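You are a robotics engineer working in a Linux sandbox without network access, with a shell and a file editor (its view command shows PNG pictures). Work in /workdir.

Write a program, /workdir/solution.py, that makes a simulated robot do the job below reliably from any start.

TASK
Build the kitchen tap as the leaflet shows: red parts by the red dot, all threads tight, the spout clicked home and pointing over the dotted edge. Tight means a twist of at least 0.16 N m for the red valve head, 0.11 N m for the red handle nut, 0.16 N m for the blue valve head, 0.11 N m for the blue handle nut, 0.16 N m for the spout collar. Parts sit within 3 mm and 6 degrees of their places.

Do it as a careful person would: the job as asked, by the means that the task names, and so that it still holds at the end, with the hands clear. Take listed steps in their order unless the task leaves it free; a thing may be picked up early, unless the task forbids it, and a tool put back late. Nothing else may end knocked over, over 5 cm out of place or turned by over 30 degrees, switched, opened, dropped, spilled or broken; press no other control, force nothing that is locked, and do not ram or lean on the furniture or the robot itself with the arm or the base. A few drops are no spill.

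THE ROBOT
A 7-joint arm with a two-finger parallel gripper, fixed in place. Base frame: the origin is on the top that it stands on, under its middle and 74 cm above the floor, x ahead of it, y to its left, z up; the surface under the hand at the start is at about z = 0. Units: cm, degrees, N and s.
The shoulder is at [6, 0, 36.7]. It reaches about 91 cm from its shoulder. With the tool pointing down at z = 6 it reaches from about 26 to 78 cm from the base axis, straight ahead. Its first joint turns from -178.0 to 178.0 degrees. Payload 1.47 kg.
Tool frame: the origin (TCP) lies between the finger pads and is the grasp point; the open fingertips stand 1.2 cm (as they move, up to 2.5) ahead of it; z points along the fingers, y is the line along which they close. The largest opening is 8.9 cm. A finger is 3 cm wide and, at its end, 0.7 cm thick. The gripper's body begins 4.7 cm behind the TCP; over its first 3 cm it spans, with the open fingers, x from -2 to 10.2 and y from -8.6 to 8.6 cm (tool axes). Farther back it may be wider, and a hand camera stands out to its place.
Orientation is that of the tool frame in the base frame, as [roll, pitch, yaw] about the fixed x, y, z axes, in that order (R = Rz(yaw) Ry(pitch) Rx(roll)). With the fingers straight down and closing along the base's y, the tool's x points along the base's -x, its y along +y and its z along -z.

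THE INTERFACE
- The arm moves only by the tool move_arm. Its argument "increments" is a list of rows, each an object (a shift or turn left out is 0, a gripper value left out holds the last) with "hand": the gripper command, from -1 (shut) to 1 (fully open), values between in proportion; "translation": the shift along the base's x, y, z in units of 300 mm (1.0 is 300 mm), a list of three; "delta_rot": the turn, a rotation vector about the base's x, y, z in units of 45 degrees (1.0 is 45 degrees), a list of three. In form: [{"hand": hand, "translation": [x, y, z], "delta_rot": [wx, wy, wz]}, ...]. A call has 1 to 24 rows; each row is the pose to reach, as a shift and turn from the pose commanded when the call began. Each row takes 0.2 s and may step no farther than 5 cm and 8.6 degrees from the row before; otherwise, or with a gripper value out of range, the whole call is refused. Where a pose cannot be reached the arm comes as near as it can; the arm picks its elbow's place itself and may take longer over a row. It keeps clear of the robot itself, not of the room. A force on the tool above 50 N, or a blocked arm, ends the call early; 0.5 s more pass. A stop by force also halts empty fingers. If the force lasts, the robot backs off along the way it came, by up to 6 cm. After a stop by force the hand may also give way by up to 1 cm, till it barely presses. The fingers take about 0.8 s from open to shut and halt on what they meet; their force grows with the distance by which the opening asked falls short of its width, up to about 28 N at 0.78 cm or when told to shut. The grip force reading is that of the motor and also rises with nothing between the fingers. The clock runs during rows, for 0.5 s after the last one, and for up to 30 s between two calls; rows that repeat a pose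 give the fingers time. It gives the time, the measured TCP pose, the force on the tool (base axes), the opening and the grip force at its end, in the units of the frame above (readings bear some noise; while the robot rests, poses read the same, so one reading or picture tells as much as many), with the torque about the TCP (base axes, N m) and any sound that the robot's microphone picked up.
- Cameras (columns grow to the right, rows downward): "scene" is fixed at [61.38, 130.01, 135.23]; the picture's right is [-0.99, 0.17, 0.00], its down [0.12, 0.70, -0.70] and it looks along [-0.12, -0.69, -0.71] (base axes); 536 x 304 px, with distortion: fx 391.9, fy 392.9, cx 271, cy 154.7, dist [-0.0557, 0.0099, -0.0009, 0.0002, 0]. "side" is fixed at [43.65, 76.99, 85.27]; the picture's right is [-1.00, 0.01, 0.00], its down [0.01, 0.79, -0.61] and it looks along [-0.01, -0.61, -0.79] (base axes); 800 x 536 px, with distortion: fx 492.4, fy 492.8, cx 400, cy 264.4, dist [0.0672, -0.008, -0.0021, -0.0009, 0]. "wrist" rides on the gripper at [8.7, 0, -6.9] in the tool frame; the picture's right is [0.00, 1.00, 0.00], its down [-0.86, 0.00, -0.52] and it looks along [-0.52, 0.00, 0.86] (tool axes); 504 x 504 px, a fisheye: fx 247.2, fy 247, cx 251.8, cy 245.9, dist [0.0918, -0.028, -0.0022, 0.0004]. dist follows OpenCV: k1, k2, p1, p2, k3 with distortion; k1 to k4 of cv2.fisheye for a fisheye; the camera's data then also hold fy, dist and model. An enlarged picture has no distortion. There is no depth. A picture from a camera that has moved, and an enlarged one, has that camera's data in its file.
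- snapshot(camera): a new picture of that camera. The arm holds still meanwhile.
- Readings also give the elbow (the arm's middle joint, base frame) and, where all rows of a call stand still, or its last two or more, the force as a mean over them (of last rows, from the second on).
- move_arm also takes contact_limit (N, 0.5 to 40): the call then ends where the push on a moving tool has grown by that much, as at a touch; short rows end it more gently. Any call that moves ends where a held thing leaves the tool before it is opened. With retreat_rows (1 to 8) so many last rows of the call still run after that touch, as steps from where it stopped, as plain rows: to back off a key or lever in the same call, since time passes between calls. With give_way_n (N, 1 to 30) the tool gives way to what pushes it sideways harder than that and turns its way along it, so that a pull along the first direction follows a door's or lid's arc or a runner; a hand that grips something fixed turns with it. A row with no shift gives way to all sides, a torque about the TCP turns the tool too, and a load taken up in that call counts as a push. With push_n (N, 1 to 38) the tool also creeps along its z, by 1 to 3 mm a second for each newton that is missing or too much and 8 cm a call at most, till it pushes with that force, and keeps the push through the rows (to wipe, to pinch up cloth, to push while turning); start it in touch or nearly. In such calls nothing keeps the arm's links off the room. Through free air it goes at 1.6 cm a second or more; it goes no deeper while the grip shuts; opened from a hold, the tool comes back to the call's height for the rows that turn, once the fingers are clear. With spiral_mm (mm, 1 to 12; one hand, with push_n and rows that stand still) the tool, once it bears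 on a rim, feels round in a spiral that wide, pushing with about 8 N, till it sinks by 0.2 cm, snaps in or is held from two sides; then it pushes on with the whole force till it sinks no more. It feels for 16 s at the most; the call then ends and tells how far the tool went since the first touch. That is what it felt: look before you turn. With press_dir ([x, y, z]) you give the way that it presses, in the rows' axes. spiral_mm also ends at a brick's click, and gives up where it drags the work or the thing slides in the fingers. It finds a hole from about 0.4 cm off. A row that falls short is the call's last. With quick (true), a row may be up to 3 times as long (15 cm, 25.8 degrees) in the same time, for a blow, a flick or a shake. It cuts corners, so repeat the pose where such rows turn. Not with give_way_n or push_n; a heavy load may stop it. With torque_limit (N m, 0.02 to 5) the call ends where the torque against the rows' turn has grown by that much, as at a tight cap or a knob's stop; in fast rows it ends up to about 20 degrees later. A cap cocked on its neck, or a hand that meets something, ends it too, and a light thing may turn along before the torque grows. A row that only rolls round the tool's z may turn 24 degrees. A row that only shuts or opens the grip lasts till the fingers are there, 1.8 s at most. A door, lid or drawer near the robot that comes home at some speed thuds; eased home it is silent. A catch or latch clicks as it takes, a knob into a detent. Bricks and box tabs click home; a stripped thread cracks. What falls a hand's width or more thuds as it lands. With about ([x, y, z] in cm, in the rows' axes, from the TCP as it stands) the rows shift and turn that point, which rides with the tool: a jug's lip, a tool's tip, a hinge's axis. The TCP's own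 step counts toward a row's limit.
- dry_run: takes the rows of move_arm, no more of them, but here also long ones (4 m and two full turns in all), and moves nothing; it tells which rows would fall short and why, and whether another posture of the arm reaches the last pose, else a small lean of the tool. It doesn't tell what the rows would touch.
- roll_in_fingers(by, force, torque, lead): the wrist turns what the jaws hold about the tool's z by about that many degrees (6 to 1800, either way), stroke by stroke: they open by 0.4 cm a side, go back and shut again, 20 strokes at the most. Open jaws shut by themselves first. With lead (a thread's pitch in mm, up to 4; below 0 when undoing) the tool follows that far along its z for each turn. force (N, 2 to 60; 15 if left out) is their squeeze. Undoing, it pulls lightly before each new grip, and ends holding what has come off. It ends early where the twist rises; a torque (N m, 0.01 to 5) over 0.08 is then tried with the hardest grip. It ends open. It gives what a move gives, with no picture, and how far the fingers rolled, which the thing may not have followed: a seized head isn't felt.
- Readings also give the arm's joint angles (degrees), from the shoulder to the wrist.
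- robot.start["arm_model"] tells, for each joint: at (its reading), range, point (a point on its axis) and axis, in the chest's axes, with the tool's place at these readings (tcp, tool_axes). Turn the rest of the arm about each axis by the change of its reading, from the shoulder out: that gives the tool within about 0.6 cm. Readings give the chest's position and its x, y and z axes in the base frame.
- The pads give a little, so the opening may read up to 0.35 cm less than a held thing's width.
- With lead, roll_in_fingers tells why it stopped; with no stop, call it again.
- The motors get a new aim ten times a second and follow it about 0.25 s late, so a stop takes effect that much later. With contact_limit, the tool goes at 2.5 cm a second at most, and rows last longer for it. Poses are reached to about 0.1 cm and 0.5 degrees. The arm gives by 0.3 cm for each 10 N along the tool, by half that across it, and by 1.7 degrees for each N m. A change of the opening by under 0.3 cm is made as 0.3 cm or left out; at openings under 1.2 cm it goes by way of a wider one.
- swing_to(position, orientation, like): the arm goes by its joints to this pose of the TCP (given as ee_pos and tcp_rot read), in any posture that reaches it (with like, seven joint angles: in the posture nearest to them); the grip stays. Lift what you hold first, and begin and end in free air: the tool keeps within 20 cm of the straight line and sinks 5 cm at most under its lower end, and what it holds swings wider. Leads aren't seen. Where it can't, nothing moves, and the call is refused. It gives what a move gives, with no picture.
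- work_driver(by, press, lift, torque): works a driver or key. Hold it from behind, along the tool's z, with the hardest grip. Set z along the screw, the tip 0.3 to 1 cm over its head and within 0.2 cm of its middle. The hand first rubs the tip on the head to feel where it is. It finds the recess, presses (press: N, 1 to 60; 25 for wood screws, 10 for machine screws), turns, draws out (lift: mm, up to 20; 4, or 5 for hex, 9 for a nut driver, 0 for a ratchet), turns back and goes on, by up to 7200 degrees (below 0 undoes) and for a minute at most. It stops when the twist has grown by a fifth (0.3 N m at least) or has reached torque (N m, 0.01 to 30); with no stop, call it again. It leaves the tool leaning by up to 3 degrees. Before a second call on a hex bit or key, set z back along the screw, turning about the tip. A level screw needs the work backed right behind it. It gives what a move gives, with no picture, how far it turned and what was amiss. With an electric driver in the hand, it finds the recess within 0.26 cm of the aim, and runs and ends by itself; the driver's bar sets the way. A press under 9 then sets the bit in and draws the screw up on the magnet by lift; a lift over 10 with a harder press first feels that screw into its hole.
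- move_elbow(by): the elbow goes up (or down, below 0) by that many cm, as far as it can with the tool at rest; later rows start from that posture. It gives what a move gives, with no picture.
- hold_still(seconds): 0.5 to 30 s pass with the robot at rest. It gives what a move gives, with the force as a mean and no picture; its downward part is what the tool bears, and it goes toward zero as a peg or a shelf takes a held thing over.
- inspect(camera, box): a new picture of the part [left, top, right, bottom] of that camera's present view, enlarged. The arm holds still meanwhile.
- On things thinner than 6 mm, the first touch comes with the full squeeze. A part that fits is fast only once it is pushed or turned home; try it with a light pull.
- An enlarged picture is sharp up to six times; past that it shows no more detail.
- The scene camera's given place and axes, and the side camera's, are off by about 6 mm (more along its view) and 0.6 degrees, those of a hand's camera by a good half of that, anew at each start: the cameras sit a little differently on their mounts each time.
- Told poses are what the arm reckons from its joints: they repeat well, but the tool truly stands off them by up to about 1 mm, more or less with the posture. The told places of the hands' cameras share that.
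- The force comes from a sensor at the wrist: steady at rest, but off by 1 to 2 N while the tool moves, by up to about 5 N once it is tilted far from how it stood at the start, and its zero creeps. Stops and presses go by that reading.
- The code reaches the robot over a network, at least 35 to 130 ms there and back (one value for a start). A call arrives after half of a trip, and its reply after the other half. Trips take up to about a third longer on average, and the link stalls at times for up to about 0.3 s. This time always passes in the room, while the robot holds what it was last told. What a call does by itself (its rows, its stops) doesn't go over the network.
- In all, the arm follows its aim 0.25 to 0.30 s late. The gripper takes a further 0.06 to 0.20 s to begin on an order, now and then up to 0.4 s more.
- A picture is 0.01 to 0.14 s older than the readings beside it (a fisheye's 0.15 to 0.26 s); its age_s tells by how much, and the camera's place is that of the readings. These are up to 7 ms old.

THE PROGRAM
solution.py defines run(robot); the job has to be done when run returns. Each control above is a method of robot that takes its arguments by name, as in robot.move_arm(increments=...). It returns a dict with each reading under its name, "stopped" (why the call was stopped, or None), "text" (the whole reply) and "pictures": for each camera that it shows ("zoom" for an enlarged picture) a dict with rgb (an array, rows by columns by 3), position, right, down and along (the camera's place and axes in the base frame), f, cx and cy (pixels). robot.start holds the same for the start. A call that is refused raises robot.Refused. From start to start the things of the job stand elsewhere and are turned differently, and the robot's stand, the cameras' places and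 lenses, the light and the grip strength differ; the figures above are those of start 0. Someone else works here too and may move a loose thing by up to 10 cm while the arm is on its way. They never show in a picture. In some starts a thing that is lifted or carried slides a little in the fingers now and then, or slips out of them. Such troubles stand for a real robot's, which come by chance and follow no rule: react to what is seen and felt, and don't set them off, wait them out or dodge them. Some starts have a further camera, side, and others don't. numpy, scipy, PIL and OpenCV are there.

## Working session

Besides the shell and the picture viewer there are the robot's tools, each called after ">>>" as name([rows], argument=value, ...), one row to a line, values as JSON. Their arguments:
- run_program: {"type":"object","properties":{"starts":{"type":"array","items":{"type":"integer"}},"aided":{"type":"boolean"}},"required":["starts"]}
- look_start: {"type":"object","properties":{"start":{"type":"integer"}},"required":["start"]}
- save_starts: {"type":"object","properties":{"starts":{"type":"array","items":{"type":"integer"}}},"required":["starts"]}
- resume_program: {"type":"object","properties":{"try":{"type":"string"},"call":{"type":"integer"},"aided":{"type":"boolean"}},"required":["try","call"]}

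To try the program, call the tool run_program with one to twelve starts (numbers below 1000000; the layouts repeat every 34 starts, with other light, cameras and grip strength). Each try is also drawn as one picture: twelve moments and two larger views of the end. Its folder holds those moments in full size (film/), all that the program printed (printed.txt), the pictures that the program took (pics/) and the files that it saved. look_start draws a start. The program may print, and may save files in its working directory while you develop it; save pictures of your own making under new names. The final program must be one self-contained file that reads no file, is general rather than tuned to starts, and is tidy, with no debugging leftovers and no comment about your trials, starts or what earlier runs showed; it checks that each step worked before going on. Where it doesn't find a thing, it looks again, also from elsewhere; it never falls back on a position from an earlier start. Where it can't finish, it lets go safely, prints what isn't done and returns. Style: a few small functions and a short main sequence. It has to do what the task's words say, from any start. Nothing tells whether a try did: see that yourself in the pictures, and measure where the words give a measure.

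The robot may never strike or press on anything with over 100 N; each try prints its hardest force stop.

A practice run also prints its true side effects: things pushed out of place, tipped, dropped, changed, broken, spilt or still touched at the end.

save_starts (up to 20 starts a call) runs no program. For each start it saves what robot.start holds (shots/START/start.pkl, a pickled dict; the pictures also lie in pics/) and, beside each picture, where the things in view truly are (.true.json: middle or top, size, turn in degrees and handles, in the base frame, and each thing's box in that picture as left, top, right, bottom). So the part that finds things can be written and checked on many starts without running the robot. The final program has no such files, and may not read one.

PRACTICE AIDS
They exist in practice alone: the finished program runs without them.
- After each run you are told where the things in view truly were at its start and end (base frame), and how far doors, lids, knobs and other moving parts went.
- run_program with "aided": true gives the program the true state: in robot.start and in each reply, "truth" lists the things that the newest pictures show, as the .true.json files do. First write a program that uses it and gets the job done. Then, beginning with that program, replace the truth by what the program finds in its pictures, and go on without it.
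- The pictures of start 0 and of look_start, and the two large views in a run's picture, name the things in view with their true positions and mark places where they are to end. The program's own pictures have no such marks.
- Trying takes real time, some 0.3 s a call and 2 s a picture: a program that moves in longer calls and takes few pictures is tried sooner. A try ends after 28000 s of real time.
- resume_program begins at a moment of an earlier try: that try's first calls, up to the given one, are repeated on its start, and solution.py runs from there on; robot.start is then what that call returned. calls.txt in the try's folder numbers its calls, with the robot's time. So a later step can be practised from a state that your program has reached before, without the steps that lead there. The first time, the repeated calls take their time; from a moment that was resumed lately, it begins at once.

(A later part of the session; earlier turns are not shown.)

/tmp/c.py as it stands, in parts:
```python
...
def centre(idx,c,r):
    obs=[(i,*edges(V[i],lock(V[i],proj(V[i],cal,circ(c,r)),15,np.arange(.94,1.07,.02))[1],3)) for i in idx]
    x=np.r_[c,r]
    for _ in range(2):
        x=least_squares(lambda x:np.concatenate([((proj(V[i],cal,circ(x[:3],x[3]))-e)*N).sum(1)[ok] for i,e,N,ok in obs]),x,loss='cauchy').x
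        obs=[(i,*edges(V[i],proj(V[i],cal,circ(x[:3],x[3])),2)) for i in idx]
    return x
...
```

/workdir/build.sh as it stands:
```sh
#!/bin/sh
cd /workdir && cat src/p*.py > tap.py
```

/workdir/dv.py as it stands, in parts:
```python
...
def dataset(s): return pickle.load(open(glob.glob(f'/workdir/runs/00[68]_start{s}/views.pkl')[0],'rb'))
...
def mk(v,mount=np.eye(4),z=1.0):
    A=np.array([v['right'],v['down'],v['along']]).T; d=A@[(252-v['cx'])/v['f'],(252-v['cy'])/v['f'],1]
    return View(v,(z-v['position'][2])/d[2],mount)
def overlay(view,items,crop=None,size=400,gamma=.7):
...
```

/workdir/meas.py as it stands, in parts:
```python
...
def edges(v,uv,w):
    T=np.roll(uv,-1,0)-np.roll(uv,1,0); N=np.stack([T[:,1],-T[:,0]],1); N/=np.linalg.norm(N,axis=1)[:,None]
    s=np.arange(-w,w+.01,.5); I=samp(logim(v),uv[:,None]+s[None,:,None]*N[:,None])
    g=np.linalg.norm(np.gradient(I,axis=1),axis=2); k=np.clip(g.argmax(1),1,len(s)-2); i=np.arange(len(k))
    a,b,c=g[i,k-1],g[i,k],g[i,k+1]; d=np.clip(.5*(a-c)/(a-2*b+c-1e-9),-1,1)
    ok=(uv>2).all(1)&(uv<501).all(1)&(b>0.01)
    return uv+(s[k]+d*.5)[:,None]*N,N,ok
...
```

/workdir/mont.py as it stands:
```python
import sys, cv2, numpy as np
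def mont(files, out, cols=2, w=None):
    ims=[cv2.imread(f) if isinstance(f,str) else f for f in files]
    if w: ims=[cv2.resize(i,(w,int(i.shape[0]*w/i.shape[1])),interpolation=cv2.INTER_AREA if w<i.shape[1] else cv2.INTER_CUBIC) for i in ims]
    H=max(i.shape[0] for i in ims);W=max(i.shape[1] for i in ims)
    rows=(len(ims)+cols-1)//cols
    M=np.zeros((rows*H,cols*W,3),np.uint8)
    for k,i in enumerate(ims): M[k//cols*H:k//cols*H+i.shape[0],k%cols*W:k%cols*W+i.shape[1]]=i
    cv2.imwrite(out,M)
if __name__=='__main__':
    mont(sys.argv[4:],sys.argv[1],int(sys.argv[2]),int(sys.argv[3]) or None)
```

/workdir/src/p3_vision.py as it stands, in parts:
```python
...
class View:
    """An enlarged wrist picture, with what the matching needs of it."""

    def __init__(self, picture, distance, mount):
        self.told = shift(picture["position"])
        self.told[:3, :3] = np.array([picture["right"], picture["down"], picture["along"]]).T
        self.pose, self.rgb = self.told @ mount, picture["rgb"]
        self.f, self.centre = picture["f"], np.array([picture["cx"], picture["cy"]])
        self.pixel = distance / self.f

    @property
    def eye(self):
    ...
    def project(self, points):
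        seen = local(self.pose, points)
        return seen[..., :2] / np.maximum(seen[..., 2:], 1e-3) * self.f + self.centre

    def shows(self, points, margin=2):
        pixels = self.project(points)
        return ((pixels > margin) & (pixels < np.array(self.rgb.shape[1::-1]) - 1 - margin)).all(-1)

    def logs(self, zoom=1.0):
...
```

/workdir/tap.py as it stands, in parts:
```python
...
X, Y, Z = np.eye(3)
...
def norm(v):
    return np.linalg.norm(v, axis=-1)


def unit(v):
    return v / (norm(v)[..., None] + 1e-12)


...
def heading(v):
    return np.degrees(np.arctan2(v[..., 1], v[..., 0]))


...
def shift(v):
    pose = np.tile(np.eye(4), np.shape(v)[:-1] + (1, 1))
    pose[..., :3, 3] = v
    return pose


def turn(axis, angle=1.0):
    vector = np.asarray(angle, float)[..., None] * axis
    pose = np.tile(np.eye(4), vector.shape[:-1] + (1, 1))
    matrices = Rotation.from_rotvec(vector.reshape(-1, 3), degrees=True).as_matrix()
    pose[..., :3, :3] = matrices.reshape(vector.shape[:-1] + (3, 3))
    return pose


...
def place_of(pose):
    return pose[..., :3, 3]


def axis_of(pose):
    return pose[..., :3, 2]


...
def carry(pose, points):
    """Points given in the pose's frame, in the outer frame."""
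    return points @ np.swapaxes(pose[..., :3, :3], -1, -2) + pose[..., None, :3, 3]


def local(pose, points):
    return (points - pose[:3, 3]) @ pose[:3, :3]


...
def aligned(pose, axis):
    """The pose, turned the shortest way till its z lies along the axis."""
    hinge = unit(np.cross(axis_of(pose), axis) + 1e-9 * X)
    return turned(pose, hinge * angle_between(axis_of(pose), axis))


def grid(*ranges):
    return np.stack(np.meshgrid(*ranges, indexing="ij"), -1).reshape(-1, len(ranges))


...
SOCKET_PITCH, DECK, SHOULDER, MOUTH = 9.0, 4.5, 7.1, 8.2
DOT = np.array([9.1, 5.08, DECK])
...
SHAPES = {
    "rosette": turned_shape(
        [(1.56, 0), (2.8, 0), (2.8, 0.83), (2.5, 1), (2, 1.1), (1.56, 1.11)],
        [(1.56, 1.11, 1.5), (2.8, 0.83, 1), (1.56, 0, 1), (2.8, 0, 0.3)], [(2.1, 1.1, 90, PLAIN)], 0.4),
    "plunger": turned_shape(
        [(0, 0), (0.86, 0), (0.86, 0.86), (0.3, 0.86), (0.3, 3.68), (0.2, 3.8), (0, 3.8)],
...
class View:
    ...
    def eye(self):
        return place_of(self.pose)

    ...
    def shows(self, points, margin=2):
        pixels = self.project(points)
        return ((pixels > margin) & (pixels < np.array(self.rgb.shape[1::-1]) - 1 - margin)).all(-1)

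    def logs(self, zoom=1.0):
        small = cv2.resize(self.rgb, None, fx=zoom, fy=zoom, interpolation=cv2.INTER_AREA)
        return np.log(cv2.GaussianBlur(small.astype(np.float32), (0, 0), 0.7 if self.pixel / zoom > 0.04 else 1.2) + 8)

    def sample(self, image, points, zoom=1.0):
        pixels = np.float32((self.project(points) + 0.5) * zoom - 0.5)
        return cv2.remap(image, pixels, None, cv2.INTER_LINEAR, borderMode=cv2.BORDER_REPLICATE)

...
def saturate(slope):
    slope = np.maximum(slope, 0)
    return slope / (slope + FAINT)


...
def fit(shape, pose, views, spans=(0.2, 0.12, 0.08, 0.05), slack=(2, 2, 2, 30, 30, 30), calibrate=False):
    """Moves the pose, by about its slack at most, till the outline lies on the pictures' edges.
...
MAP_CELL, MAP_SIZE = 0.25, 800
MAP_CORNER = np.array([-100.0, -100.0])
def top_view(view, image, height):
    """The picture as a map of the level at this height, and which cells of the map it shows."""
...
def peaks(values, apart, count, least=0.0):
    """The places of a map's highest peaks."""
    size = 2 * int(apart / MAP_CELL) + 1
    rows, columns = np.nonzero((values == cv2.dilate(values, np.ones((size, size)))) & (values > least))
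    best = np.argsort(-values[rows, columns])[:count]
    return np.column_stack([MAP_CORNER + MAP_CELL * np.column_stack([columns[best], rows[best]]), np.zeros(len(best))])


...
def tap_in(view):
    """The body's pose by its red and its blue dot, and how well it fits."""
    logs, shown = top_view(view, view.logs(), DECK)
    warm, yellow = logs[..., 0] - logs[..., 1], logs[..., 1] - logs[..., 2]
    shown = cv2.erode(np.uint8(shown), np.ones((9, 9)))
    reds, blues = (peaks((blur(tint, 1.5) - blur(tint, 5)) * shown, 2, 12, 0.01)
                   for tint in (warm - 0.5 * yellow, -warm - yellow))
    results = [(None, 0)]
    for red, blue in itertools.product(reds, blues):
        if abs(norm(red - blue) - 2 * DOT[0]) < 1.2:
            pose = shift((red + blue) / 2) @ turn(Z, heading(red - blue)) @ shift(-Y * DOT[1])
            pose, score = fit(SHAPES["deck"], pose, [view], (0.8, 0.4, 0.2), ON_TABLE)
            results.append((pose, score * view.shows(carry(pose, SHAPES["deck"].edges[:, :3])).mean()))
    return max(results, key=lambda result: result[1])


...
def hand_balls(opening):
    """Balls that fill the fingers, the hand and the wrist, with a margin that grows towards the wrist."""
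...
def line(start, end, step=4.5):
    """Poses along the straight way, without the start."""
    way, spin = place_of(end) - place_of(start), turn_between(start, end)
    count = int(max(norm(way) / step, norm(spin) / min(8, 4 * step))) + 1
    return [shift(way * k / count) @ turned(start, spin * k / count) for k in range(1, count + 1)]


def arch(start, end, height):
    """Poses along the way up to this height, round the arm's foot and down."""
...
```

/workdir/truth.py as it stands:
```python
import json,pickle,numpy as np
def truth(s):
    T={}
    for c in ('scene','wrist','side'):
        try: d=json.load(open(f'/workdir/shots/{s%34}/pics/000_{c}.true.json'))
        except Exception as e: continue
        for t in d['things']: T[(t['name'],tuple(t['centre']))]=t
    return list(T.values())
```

View /workdir/runs/012_start4/keep.png

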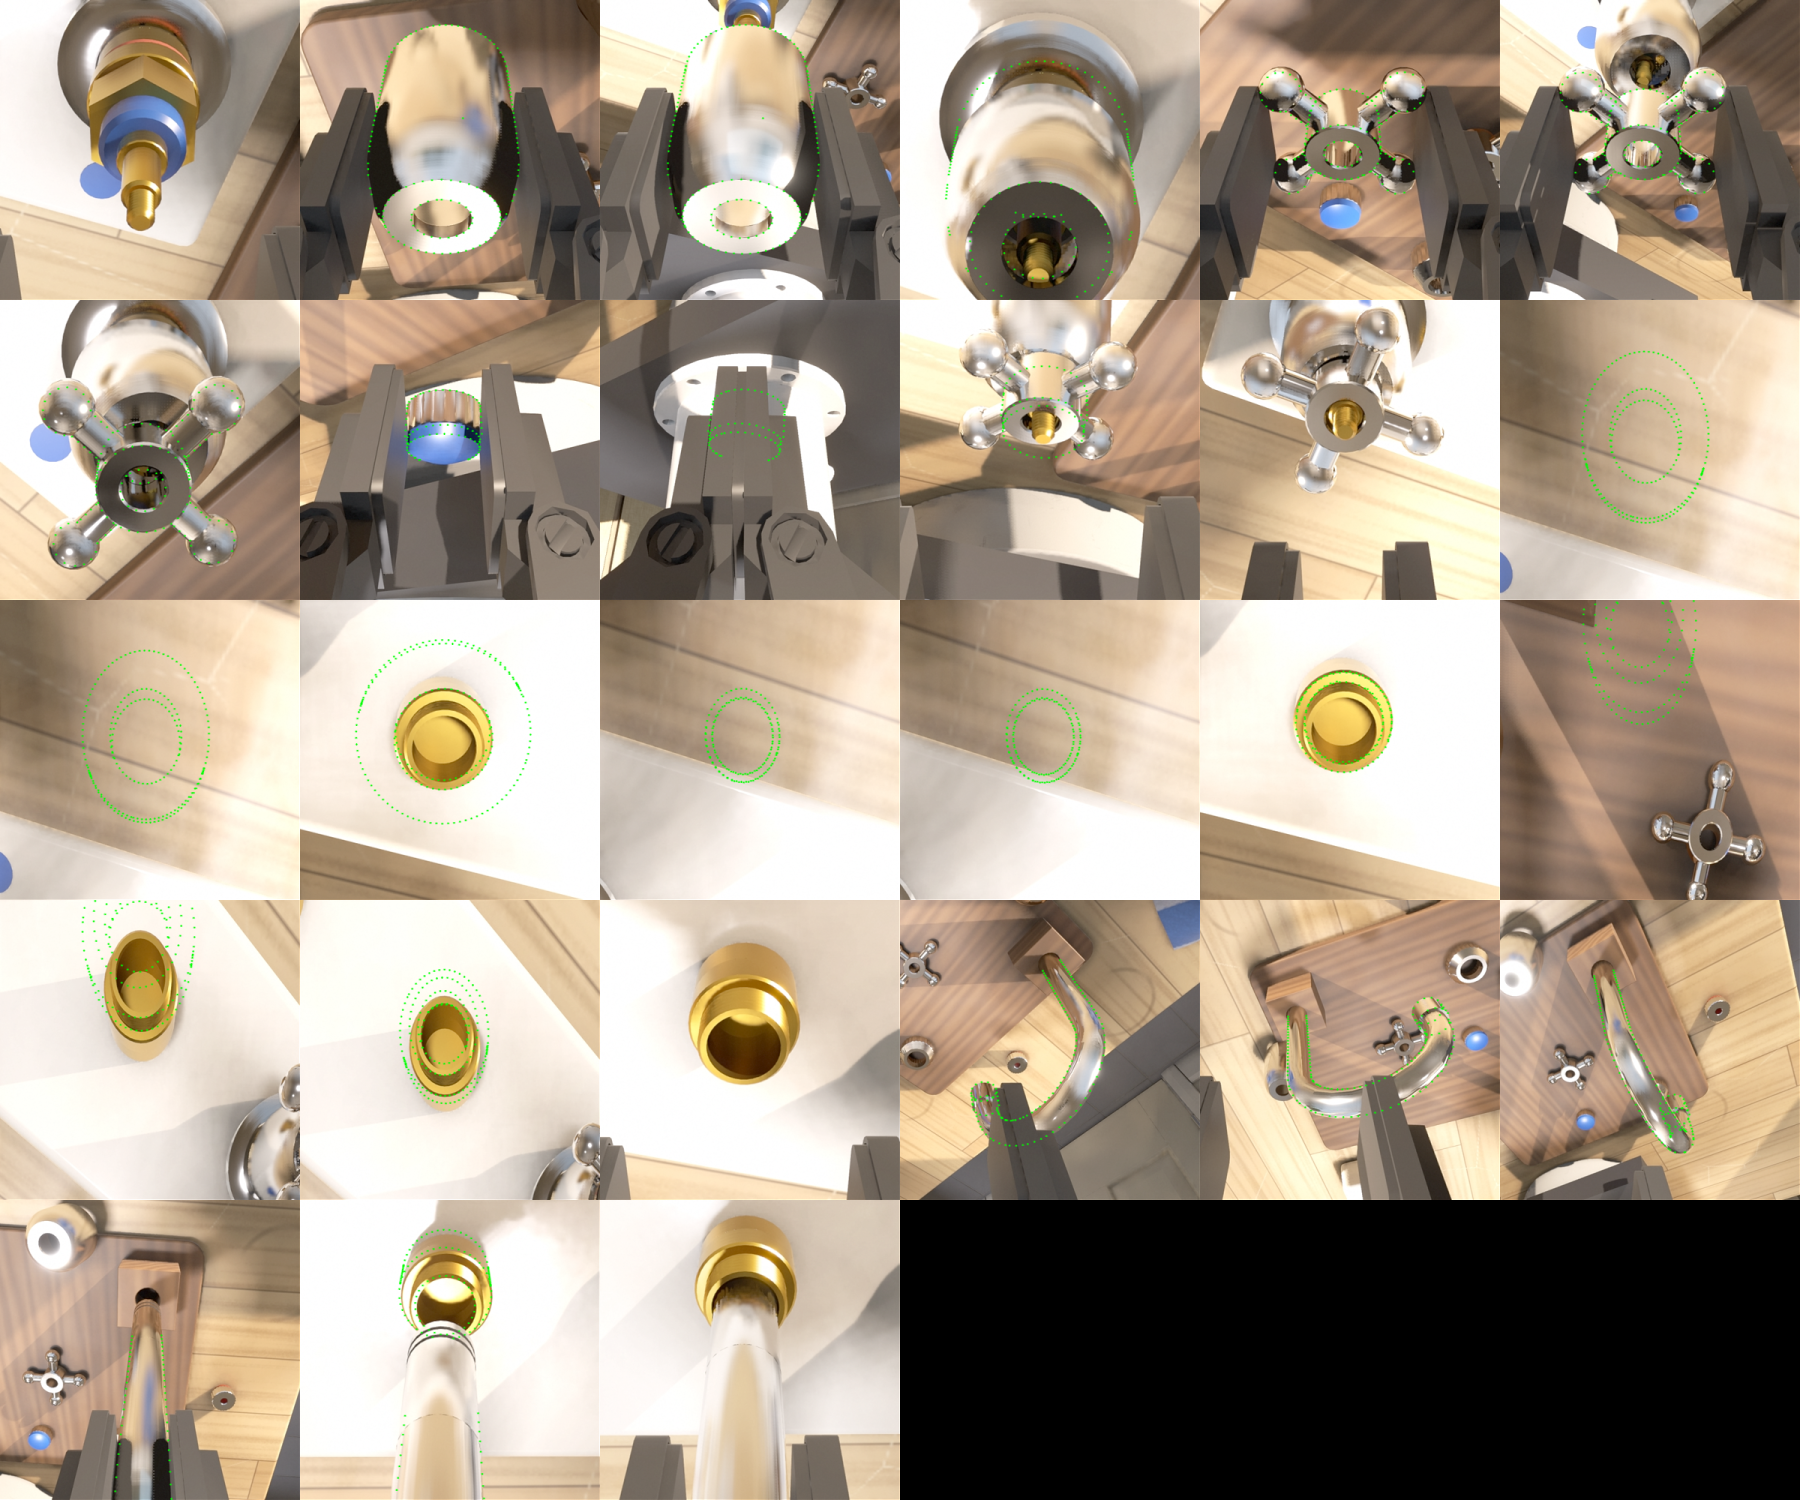

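```bash
cd /workdir && sed -n 150,185p runs/012_start4/calls.txt | cut -c1-220; ./py - <<'E'
from dv import *
import pickle
st=pickle.load(open('shots/4/start.pkl','rb'))
print(st['arm_model'])
ims=[]
for f in('foot','foot2'):
    v,P=pickle.load(open(f'runs/012_start4/{f}.pkl','rb'))
    ax=axis_of(P); e=unit(np.cross(ax,v.eye-place_of(P))); k=110
    hs=np.arange(-14.5,-6,1/k); rs=np.arange(-1.6,1.6,1/k)
    im=v.sample(v.rgb,place_of(P)+hs[None,:,None]*ax+rs[:,None,None]*e)[...,::-1].copy()
    for a in np.arange(-14,-6,.5): cv2.putText(im,f'{a:g}',(int((a+14.5)*k)-5,24),0,.4,(0,0,255)); cv2.line(im,(int((a+14.5)*k),0),(int((a+14.5)*k),10),(0,0,255))
    ims.append(im); print(local(P,v.eye))
cv2.imwrite('t.png',np.vstack(ims))
E
```

```text
150 336.6 s inspect
151 338.1 s move_arm
152 339.6 s move_arm
153 341.4 s move_arm
154 342.7 s move_arm
155 343.9 s hold_still
156 344.0 s inspect
157 347.8 s move_arm
158 349.4 s move_elbow
159 350.5 s hold_still
160 350.6 s inspect
161 352.1 s move_arm
162 353.2 s hold_still
163 354.6 s move_arm
164 355.8 s move_arm
165 357.3 s move_arm
166 358.5 s hold_still
167 358.6 s inspect
168 359.9 s move_arm
169 363.6 s move_arm
170 364.6 s move_elbow
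171 365.8 s hold_still
172 365.9 s inspect
173 369.7 s move_arm
174 370.6 s move_elbow
175 371.8 s hold_still
176 371.9 s inspect
177 373.1 s move_arm
178 374.8 s move_arm
179 376.2 s move_arm
180 377.5 s move_arm
181 378.7 s hold_still
182 378.8 s inspect
183 380.4 s move_arm
184 381.6 s move_elbow
185 382.7 s hold_still
{'at': [61.12, 3.94, 5.72, 113.26, -0.47, 62.86, -113.02], 'range': [[-175.0, 175.0], [-116.0, 118.0], [-175.0, 175.0], [-3.0, 181.0], [-175.0, 175.0], [-95.0, 178.0], [-175.0, 175.0]], 'point': [[6.0, 0.0, 0.0], [6.0, 0.0, 0.0], [6.97, 1.76, 29.23], [9.03, 6.58, 28.88], [22.36, 37.87, 20.12], [22.36, 37.87, 20.12], [25.32, 44.86, 10.42]], 'axis': [[0.0, 0.0, 1.0], [-0.8757, 0.4829, 0.0], [0.0332, 0.0602, 0.9976], [-0.9193, 0.3935, 0.0069], [0.3471, 0.819, -0.4568], [-0.9208, 0.39, -0.0005], [0.0002, -0.0008, -1.0]], 'slides': [False, False, False, False, False, False, False], 'tcp': [25.33, 44.85, -4.56], 'tool_axes': [[-1.0, -0.0012, -0.0002], [-0.0012, 1.0, -0.0008], [0.0002, -0.0008, -1.0]]}
[-7.98  0.31  8.3 ]
[-7.96  0.29  8.28]
```

View /workdir/t.png

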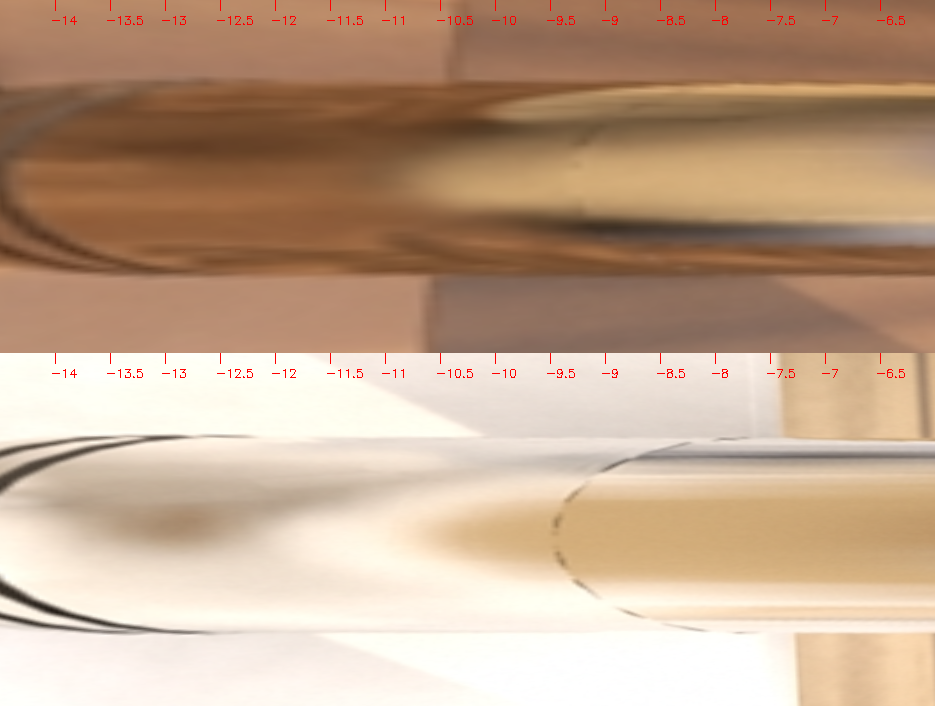

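```bash
cd /workdir && sed -n 186,200p runs/012_start4/calls.txt | cut -c1-220; cat runs/012_start4/printed.txt | tail -20 | cut -c1-250; ls runs/012_start4/pics | sed -n 1,60p | tr '\n' ' '
```

```text
186 382.9 s inspect
187 387.7 s move_arm
188 392.4 s move_arm
189 397.1 s move_arm
190 401.8 s move_arm
191 406.5 s move_arm
192 407.4 s move_arm
193 408.6 s hold_still
194 413.2 s move_arm
195 417.9 s move_arm
196 422.6 s move_arm
197 427.3 s move_arm
198 428.6 s move_arm
199 429.9 s move_arm
200 431.4 s move_arm
135_wrist.json 135_wrist.png 146_zoom.json 146_zoom.png 150_zoom.json 150_zoom.png 153_zoom.json 153_zoom.png 160_zoom.json 160_zoom.png 163_zoom.json 163_zoom.png 171_zoom.json 171_zoom.png 177_zoom.json 177_zoom.png 182_zoom.json 182_zoom.png 188_zoom.json 188_zoom.png 192_zoom.json 192_zoom.png 200_zoom.json 200_zoom.png 205_zoom.json 205_zoom.png 210_zoom.json 210_zoom.png 216_zoom.json 216_zoom.png 220_zoom.json 220_zoom.png 238_zoom.json 238_zoom.png 253_zoom.json 253_zoom.png 258_zoom.json 258_zoom.png 262_zoom.json 262_zoom.png 268_zoom.json 268_zoom.png 272_zoom.json 272_zoom.png 279_zoom.json 279_zoom.png 284_zoom.json 284_zoom.png 288_zoom.json 288_zoom.png 295_zoom.json 295_zoom.png 299_zoom.json 299_zoom.png 307_zoom.json 307_zoom.png 312_zoom.json 312_zoom.png 316_zoom.json 316_zoom.png 
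```

View /workdir/runs/012_start4/film.png

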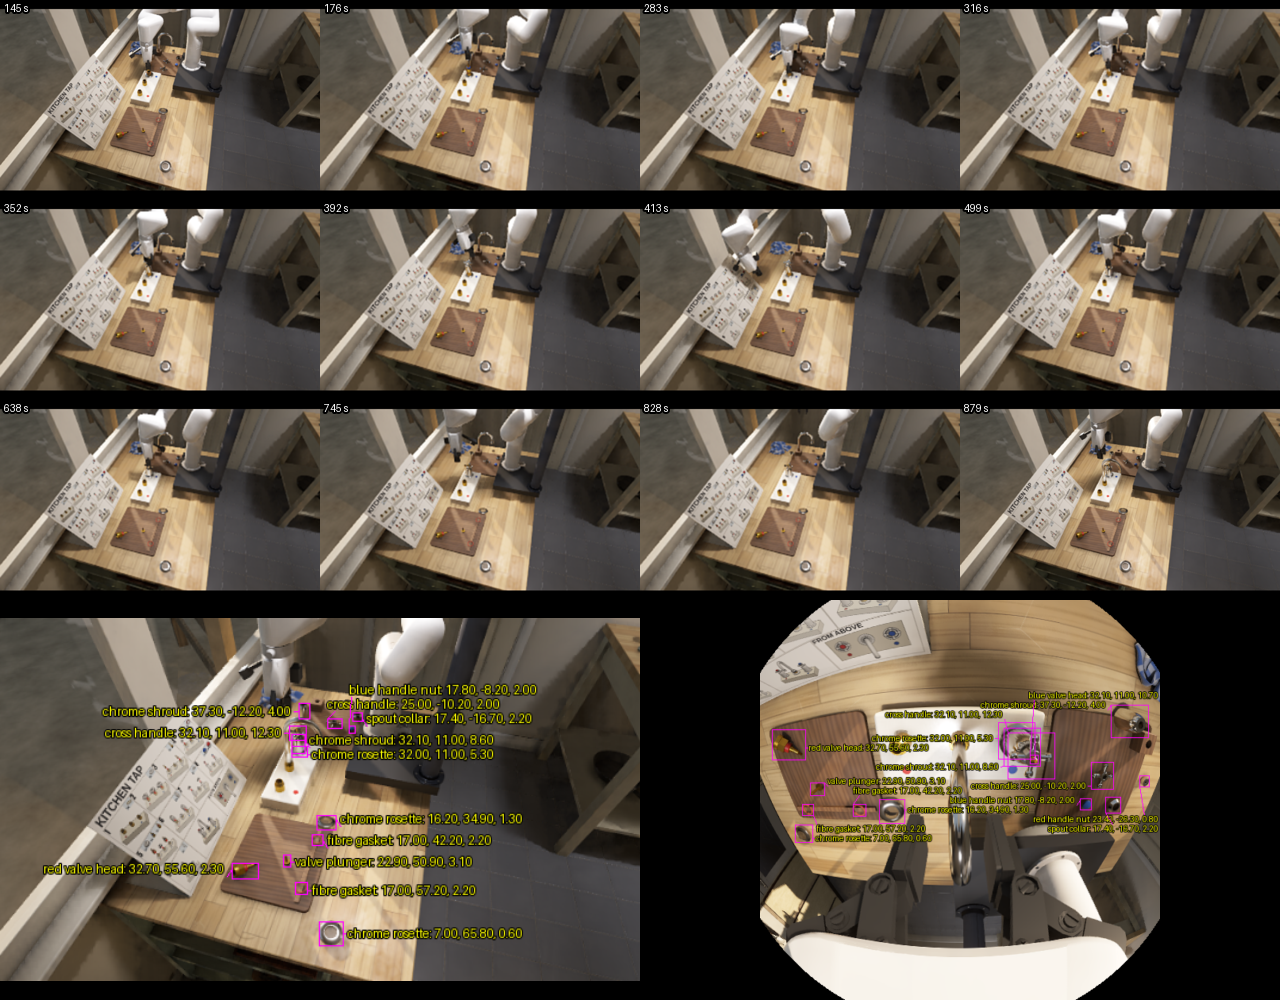

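```bash
cd /workdir
cat runs/006_start0/solution.py; cat truth.py mont.py; ./py - <<'E'
from dv import *
d=dataset(5); print([ (v['name'],int(v['f'])) for v in d['views']]); print(d['views'][0].keys())
E
```

```text
import sys,os,time,pickle,re
sys.path.insert(0,'/workdir')
from lib0 import *
from truth import truth
def run(robot):
    s=int(re.search(r'start(\d+)',os.getcwd()).group(1)); T=truth(s)
    g=np.array([t['centre'][:2] for t in T if t['name']=='fibre gasket']); o=g.mean(0)
    b=np.array([t['centre'][:2] for t in T if t['name']=='blue handle nut'])[0]
    U=np.linalg.svd(g-o)[2][0]
    if U@(o-b)<0:U=-U
    W=np.array([-U[1],U[0]]); O=o-29.6*U-15.1*W
    at=lambda u,v,z: np.r_[O+u*U+v*W,z]
    a=Arm(robot); log=open('log.txt','w'); out=[]; t0=time.time()
    def keep(z,name):
        z.update(name=name,p=a.p,R=a.R,q=a.q); out.append(z)
    def natural(p): return np.degrees(np.arctan2(p[1],p[0]-6))+180
    a.go([a.p[0],a.p[1],38])
    us=[-44,-22,0,22,44]
    if np.linalg.norm(at(44,5,0)-a.p)<np.linalg.norm(at(-44,5,0)-a.p): us=us[::-1]
    for u in us:
        p=at(u,3,38); d=p[:2]-[6,0]; r=np.linalg.norm(d); p[:2]=[6,0]+d/r*np.clip(r+2,30,60)
        a.arc(p,natural(p)); a.take(robot.hold_still(seconds=1))
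        keep(robot.snapshot(camera='wrist')['pictures']['wrist'],'wide')
        for tu in (-42,-14,14,42):
            for tv in (-4,22):
                uv,d,ang=a.fish(at(tu,tv,0))
                if ang<48 and np.linalg.norm(uv-250)<235 and uv[1]<300:
                    keep(a.zoom(at(tu,tv,0),19),'tile')
        print(u,a.p,a.q,len(out),a.d['clock'],time.time()-t0,file=log,flush=True)
    hv=np.degrees(np.arctan2(W[1],W[0])); nat=natural(at(0,0,0))
    for rel,tilt,z in ((0,0,24),(-85,15,22),(85,-15,22),(0,0,15)):
        y=nat+rel; R=down(y,tilt); look=R@[-.35,0,.94]
        c=at(0,0,8)-look*(z-1); p=c-R@[8.7,0,-6.9]
        a.arc(p,y,tilt); a.take(robot.hold_still(seconds=1.5))
        keep(a.zoom(at(0,0,4),15),'body')
        for u in (-9,0,9): keep(a.zoom(at(u,0,7),4.5),'sock')
        print(rel,a.p,a.q,len(out),a.d['clock'],time.time()-t0,file=log,flush=True)
    pickle.dump(dict(views=out,O=O,U=U),open('views.pkl','wb'))
import json,pickle,numpy as np
def truth(s):
    T={}
    for c in ('scene','wrist','side'):
        try: d=json.load(open(f'/workdir/shots/{s%34}/pics/000_{c}.true.json'))
        except Exception as e: continue
        for t in d['things']: T[(t['name'],tuple(t['centre']))]=t
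    return list(T.values())
import sys, cv2, numpy as np
def mont(files, out, cols=2, w=None):
    ims=[cv2.imread(f) if isinstance(f,str) else f for f in files]
    if w: ims=[cv2.resize(i,(w,int(i.shape[0]*w/i.shape[1])),interpolation=cv2.INTER_AREA if w<i.shape[1] else cv2.INTER_CUBIC) for i in ims]
    H=max(i.shape[0] for i in ims);W=max(i.shape[1] for i in ims)
    rows=(len(ims)+cols-1)//cols
    M=np.zeros((rows*H,cols*W,3),np.uint8)
    for k,i in enumerate(ims): M[k//cols*H:k//cols*H+i.shape[0],k%cols*W:k%cols*W+i.shape[1]]=i
    cv2.imwrite(out,M)
if __name__=='__main__':
    mont(sys.argv[4:],sys.argv[1],int(sys.argv[2]),int(sys.argv[3]) or None)
[('wide', 247), ('tile', 673), ('tile', 462), ('tile', 528), ('wide', 247), ('tile', 670), ('tile', 519), ('tile', 630), ('tile', 405), ('tile', 244), ('wide', 247), ('tile', 524), ('tile', 720), ('tile', 376), ('tile', 584), ('tile', 461), ('wide', 247), ('tile', 356), ('tile', 574), ('tile', 510), ('tile', 704), ('tile', 546), ('wide', 247), ('tile', 465), ('tile', 591), ('tile', 639), ('body', 334), ('sock', 1366), ('sock', 1273), ('sock', 1069), ('body', 271), ('sock', 720), ('sock', 1151), ('sock', 1475), ('body', 304), ('sock', 1310), ('sock', 1173), ('sock', 904), ('body', 117), ('sock', 841), ('sock', 761), ('sock', 504)]
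dict_keys(['position', 'right', 'down', 'along', 'f', 'cx', 'cy', 'fy', 'dist', 'model', 'age_s', 'rgb', 'name', 'p', 'R', 'q'])
```

```bash
cd /workdir && cat > s1.py <<'E'
from dv import *
taps=pickle.load(open('taps.pkl','rb'))
def tiles(s,names=('tile',)):
    T,M=taps[s]; return T,[mk(v,M) for v in dataset(s)['views'] if v['name'] in names]
def body_crop(im,T,k=6):
    # to body frame picture
    us=np.arange(-60,60,1/k); vs=np.arange(-32,46,1/k)
    p=carry(T,np.stack([*np.meshgrid(us,vs),np.zeros((len(vs),len(us)))],-1))
    return cv2.remap(im,np.float32((p[...,:2]-MAP_CORNER)/MAP_CELL),None,cv2.INTER_LINEAR)
if __name__=='__main__':
  out=[]
  for s in (0,5,11,25):
    T,V=tiles(s); t=time.time()
    tot=np.zeros((800,800,3),np.float32); n=np.zeros((800,800),np.float32); busy=[]
    for v in V:
        im,sh=top_view(v,v.logs(),1.2); tot+=im*sh[...,None]; n+=sh
    im=np.uint8(np.clip(np.exp(tot/np.maximum(n,1)[...,None]),0,255))
    out.append(body_crop(im[...,::-1].copy(),T)); print(s,len(V),time.time()-t,[round(v.pixel,3) for v in V])
  mont(out,'t.png',2)
E
./py s1.py
```

```text
0 23 1.0786824226379395 [np.float64(0.086), np.float64(0.082), np.float64(0.086), np.float64(0.097), np.float64(0.085), np.float64(0.087), np.float64(0.08), np.float64(0.102), np.float64(0.094), np.float64(0.086), np.float64(0.08), np.float64(0.094), np.float64(0.087), np.float64(0.125), np.float64(0.087), np.float64(0.084), np.float64(0.081), np.float64(0.08), np.float64(0.127), np.float64(0.082), np.float64(0.081), np.float64(0.091), np.float64(0.086)]
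5 21 0.8255348205566406 [np.float64(0.083), np.float64(0.086), np.float64(0.085), np.float64(0.087), np.float64(0.083), np.float64(0.082), np.float64(0.08), np.float64(0.127), np.float64(0.085), np.float64(0.08), np.float64(0.093), np.float64(0.084), np.float64(0.087), np.float64(0.097), np.float64(0.087), np.float64(0.084), np.float64(0.081), np.float64(0.092), np.float64(0.085), np.float64(0.082), np.float64(0.085)]
11 22 0.9076921939849854 [np.float64(0.09), np.float64(0.086), np.float64(0.081), np.float64(0.113), np.float64(0.1), np.float64(0.087), np.float64(0.082), np.float64(0.089), np.float64(0.083), np.float64(0.085), np.float64(0.093), np.float64(0.083), np.float64(0.081), np.float64(0.079), np.float64(0.121), np.float64(0.083), np.float64(0.082), np.float64(0.085), np.float64(0.082), np.float64(0.133), np.float64(0.084), np.float64(0.081)]
25 23 0.9487369060516357 [np.float64(0.082), np.float64(0.081), np.float64(0.096), np.float64(0.088), np.float64(0.086), np.float64(0.083), np.float64(0.082), np.float64(0.08), np.float64(0.126), np.float64(0.093), np.float64(0.085), np.float64(0.08), np.float64(0.09), np.float64(0.089), np.float64(0.091), np.float64(0.084), np.float64(0.087), np.float64(0.081), np.float64(0.134), np.float64(0.093), np.float64(0.086), np.float64(0.082), np.float64(0.087)]
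```

View /workdir/t.png

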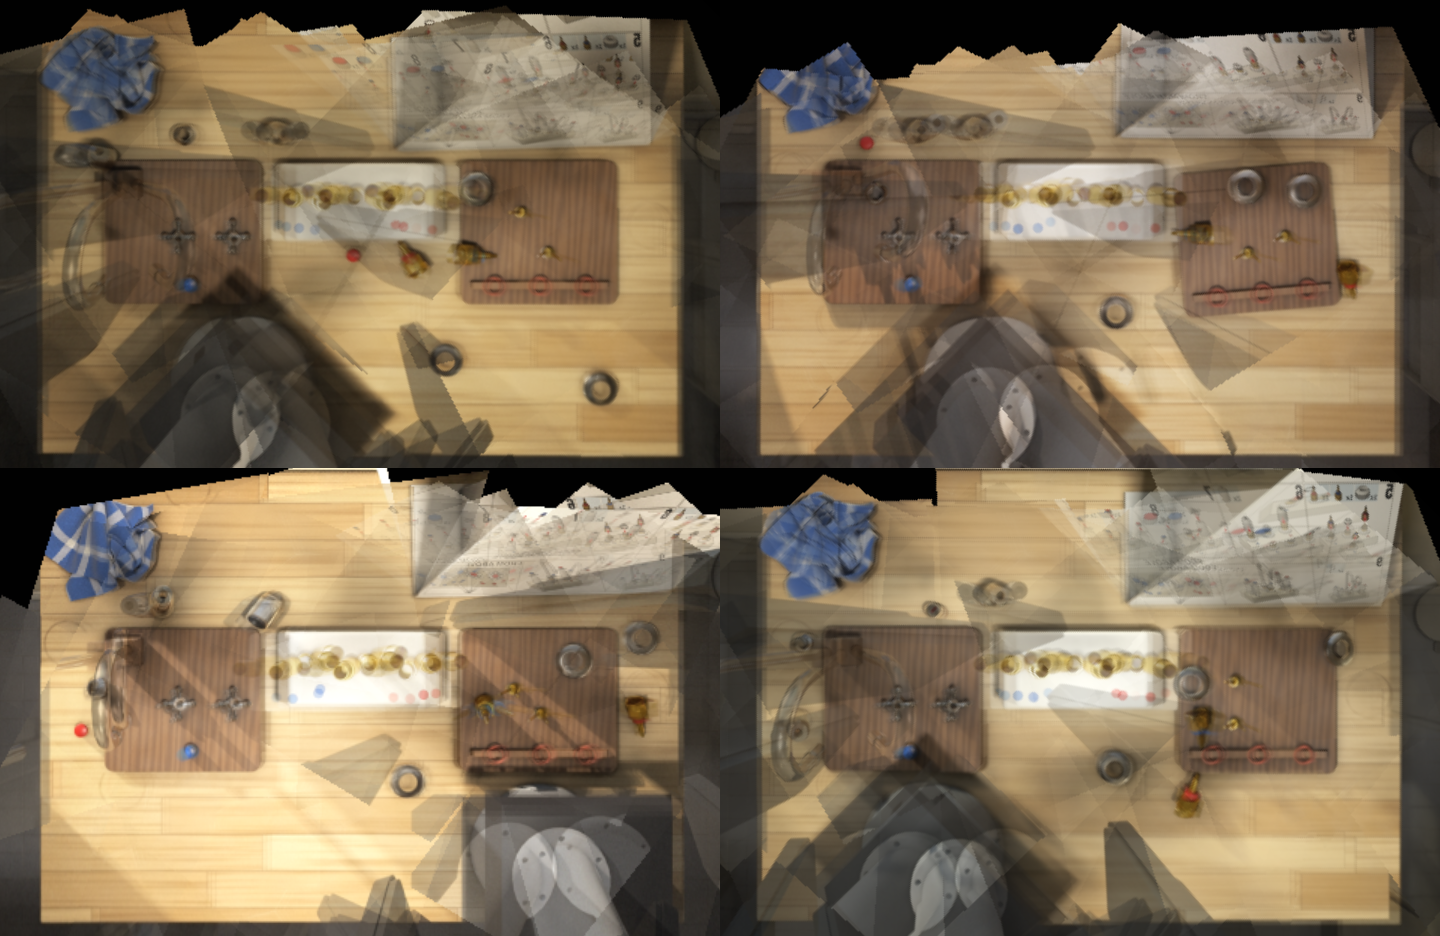

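```bash
cd /workdir && cp -r src src_bak1 && ./py - <<'E'
import re
p='src/p3_vision.py'; s=open(p).read()
s=s.replace('''    def __init__(self, picture, distance, mount):
''','''    def __init__(self, picture, distance, mount, hand=()):
''')
s=s.replace('''        self.pixel = distance / self.f

''','''        self.pixel, self.clear = distance / self.f, np.ones(self.rgb.shape[:2], np.uint8)
        for *centre, radius in hand:
            ring = carry(aligned(shift(centre), self.eye - centre) @ turn(Z, np.arange(0, 360, 30)), X[None] * radius)[:, 0]
            if local(self.pose, ring)[:, 2].min() > 1:
                cv2.fillConvexPoly(self.clear, np.int32(self.project(ring)), 0)

''',1)
s=s.replace('''        pixels = self.project(points)
        return ((pixels > margin) & (pixels < np.array(self.rgb.shape[1::-1]) - 1 - margin)).all(-1)
''','''        """Which of the points lie in the picture, and not behind the hand."""
        pixels = self.project(points)
        inside = np.clip(pixels, margin, np.array(self.rgb.shape[1::-1]) - 1 - margin)
        return (inside == pixels).all(-1) & (self.clear[inside[..., 1].astype(int), inside[..., 0].astype(int)] > 0)
''')
open(p,'w').write(s)
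p='dv.py'; s=open(p).read()
s=s.replace('''    return View(v,(z-v['position'][2])/d[2],mount)''','''    hand=()
    if 'R' in v:
        P=shift(v['p']); P[:3,:3]=v['R']; b=hand_balls(8.9); b=b[b[:,2]>-7]; hand=np.column_stack([carry(P,b[:,:3]),b[:,3]])
    return View(v,(z-v['position'][2])/d[2],mount,hand)''')
open(p,'w').write(s)
E
./build.sh; cat > s2.py <<'E'
from s1 import *
T,V=tiles(0); T2,B=tiles(0,('body',))
out=[]
for v in V[4:12]+B:
    im=v.rgb[...,::-1].copy(); c,_=cv2.findContours(1-v.clear,cv2.RETR_LIST,1); cv2.drawContours(im,c,-1,(0,255,0),2); out.append(im)
mont(out,'t.png',4,330)
E
./py s2.py
```

```text
(no output)
```

View /workdir/t.png

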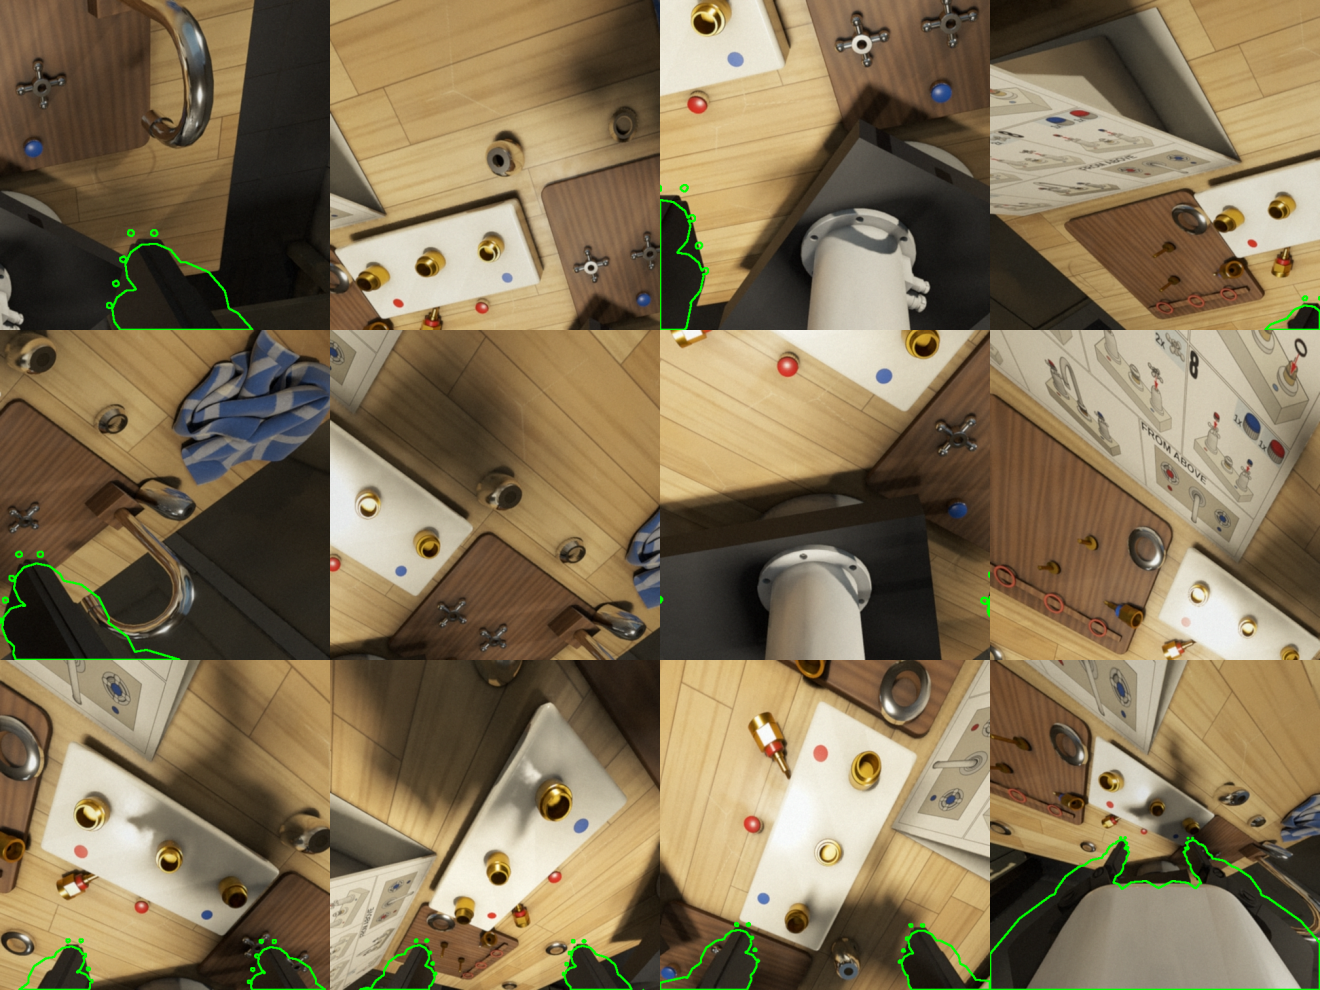

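```bash
cd /workdir && cat > src/p4_finding.py <<'E'


# ---------------------------------------------------------------- finding things

MAP_CELL, MAP_SIZE = 0.25, 560
ON_TABLE = (2, 2, 0.001, 0.001, 0.001, 5)


def top_view(view, image, frame):
    """The picture as a map of the frame's x-y plane, and which cells of the map it shows."""
    plane = np.linalg.inv(view.pose) @ frame @ shift(-(X + Y) * MAP_CELL * MAP_SIZE / 2)
    lens = np.array([[view.f, 0, view.centre[0]], [0, view.f, view.centre[1]], [0, 0, 1]])
    matrix = lens @ (plane[:3, [0, 1, 3]] * [MAP_CELL, MAP_CELL, 1])
    image, shown = (cv2.warpPerspective(source, matrix, (MAP_SIZE, MAP_SIZE), flags=cv2.WARP_INVERSE_MAP | 1)
                    for source in (image, cv2.erode(np.float32(view.clear), np.ones((9, 9)))))
    cells = np.arange(MAP_SIZE)
    ahead = matrix[2, 0] * cells + matrix[2, 1] * cells[:, None] + matrix[2, 2] > 0
    return image, (shown > 0.99) & ahead


def mosaic(views, measure, frame):
    """The mean of a measure of the pictures, as a map; nearer views count for more."""
    total, count = np.zeros((2, MAP_SIZE, MAP_SIZE), np.float32)
    for view in views:
        image, shown = top_view(view, measure(view), frame)
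        total, count = total + image * shown / view.pixel, count + shown / view.pixel
    return np.float32(total / np.maximum(count, 1e-6))


def blur(image, width):
    return cv2.GaussianBlur(image, (0, 0), width)


def peaks(values, apart, count, least=0.0):
    """The places of a map's highest peaks."""
    size = 2 * int(apart / MAP_CELL) + 1
    rows, columns = np.nonzero((values == cv2.dilate(values, np.ones((size, size)))) & (values > least))
    best = np.argsort(-values[rows, columns])[:count]
    return np.column_stack([(np.column_stack([columns[best], rows[best]]) - MAP_SIZE / 2) * MAP_CELL, best * 0])


def tints(view):
    logs = view.logs()
    return logs[..., 0] - logs[..., 1], logs[..., 1] - logs[..., 2]


def darker_wood(view):
    warm, yellow = tints(view)
    return np.clip((warm - 0.7 * yellow + 0.06) / 0.16, 0, 1) * np.clip(warm / 0.1 - 1, 0, 1)


def paper(view):
    warm, yellow = tints(view)
    return np.clip((0.4 - abs(warm) - abs(yellow)) / 0.2, 0, 1) * np.clip(view.logs()[..., 1] - 3.7, 0, 1)


def unrest(view):
    """High where edges run in all directions, which wood grain and shadows do not."""
    logs = view.logs()
    down, right = np.gradient(logs, axis=(0, 1))
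    scale = saturate(np.hypot(norm(down), norm(right)) / 2) ** 2 / (norm(down) ** 2 + norm(right) ** 2 + 1e-9)
    xx, yy, xy = (blur((a * b).sum(-1) * scale, 0.8 / view.pixel) for a, b in ((right, right), (down, down), (right, down)))
    return np.sqrt(np.maximum(xx + yy - np.hypot(xx - yy, 2 * xy), 0))


def tap_in(view):
    """The body's pose by its red and its blue dot, and how well it fits."""
    frame = shift([*view.eye[:2], DECK])
    logs, shown = top_view(view, view.logs(), frame)
    warm, yellow = logs[..., 0] - logs[..., 1], logs[..., 1] - logs[..., 2]
    shown = cv2.erode(np.uint8(shown), np.ones((9, 9)))
    reds, blues = (peaks((blur(tint, 1.5) - blur(tint, 5)) * shown, 2, 12, 0.01) + [*view.eye[:2], 0]
                   for tint in (warm - 0.5 * yellow, -warm - yellow))
    results = [(None, 0)]
    for red, blue in itertools.product(reds, blues):
        if abs(norm(red - blue) - 2 * DOT[0]) < 1.2:
            pose = shift((red + blue) / 2) @ turn(Z, heading(red - blue)) @ shift(-Y * DOT[1])
            pose, score = fit(SHAPES["deck"], pose, [view], (0.8, 0.4, 0.2), ON_TABLE)
            results.append((pose, score * view.shows(carry(pose, SHAPES["deck"].edges[:, :3])).mean()))
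    return max(results, key=lambda result: result[1])


def patches(values, frame, half, count):
    """Poses of the rectangles of this half size that stand out most from what lies round them."""
    cells = grid(*[np.arange(-120, 121) * MAP_CELL] * 2, [0]).reshape(241, 241, 3).swapaxes(0, 1)
    spins, scores = np.arange(-45, 45, 3), []
    for spin in spins:
        beyond = (abs(local(turn(Z, spin), cells)[..., :2]) - half).max(-1)
        inner, outer = (beyond < 0) & (beyond > -2.5), (beyond > 0) & (beyond < 2.5)
        scores.append(cv2.filter2D(values, -1, np.float32(inner / inner.sum() - outer / outer.sum())))
    found = []
    for place in peaks(np.max(scores, 0), 2 * min(half) - 4, count):
        column, row = np.int32(place[:2] / MAP_CELL + MAP_SIZE / 2)
        found.append((frame @ shift(place) @ turn(Z, spins[np.argmax([s[row, column] for s in scores])]), np.max([s[row, column] for s in scores])))
    return found
E
./build.sh; cat > s2.py <<'E'
from s1 import *
def bc(im,k=4):
    return np.uint8(np.clip(im[280-130:280+180,280-240:280+240]*255,0,255))
out=[]
for s in (0,4,11,25):
    T,V=tiles(s); t=time.time()
    w=mosaic(V,darker_wood,T@shift(Z*1.2)); p=mosaic(V,paper,T); u=mosaic(V,unrest,T@shift(Z*1.5)); t1=time.time()
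    print(s,t1-t,[(place_of(np.linalg.inv(T)@P),round(heading((np.linalg.inv(T)@P)[:3,0])),round(float(sc),2)) for P,sc in patches(w,T@shift(Z*1.2),(13,11.75),4)],time.time()-t1)
    out+=[cv2.cvtColor(bc(x),cv2.COLOR_GRAY2BGR) for x in (w,p,u*2)]
mont(out,'t.png',3)
E
./py s2.py
```

```text
0 2.963367462158203 [(array([29.75,  6.5 ,  1.2 ]), 0, 0.6), (array([-29.75,   6.5 ,   1.2 ]), 0, 0.57), (array([-69.25,  46.  ,   1.2 ]), 30, 0.02), (array([  0.25, -32.25,   1.2 ]), 12, 0.01)] 1.016836166381836
4 4.100345849990845 [(array([29.75,  6.75,  1.2 ]), 0, 0.76), (array([-29.75,   7.  ,   1.2 ]), 0, 0.66)] 1.6602606773376465
11 4.232832431793213 [(array([29.75,  6.5 ,  1.2 ]), 0, 0.71), (array([-29.5,   6.5,   1.2]), 0, 0.61), (array([58.25, 44.  ,  1.2 ]), -24, 0.05), (array([-35.  ,  54.75,   1.2 ]), 0, 0.04)] 1.6527471542358398
25 3.4862585067749023 [(array([29.5 ,  6.75,  1.2 ]), 0, 0.62), (array([-29.75,   6.25,   1.2 ]), 0, 0.61), (array([-30.5 , -35.75,   1.2 ]), 15, 0.02)] 1.1161015033721924
```

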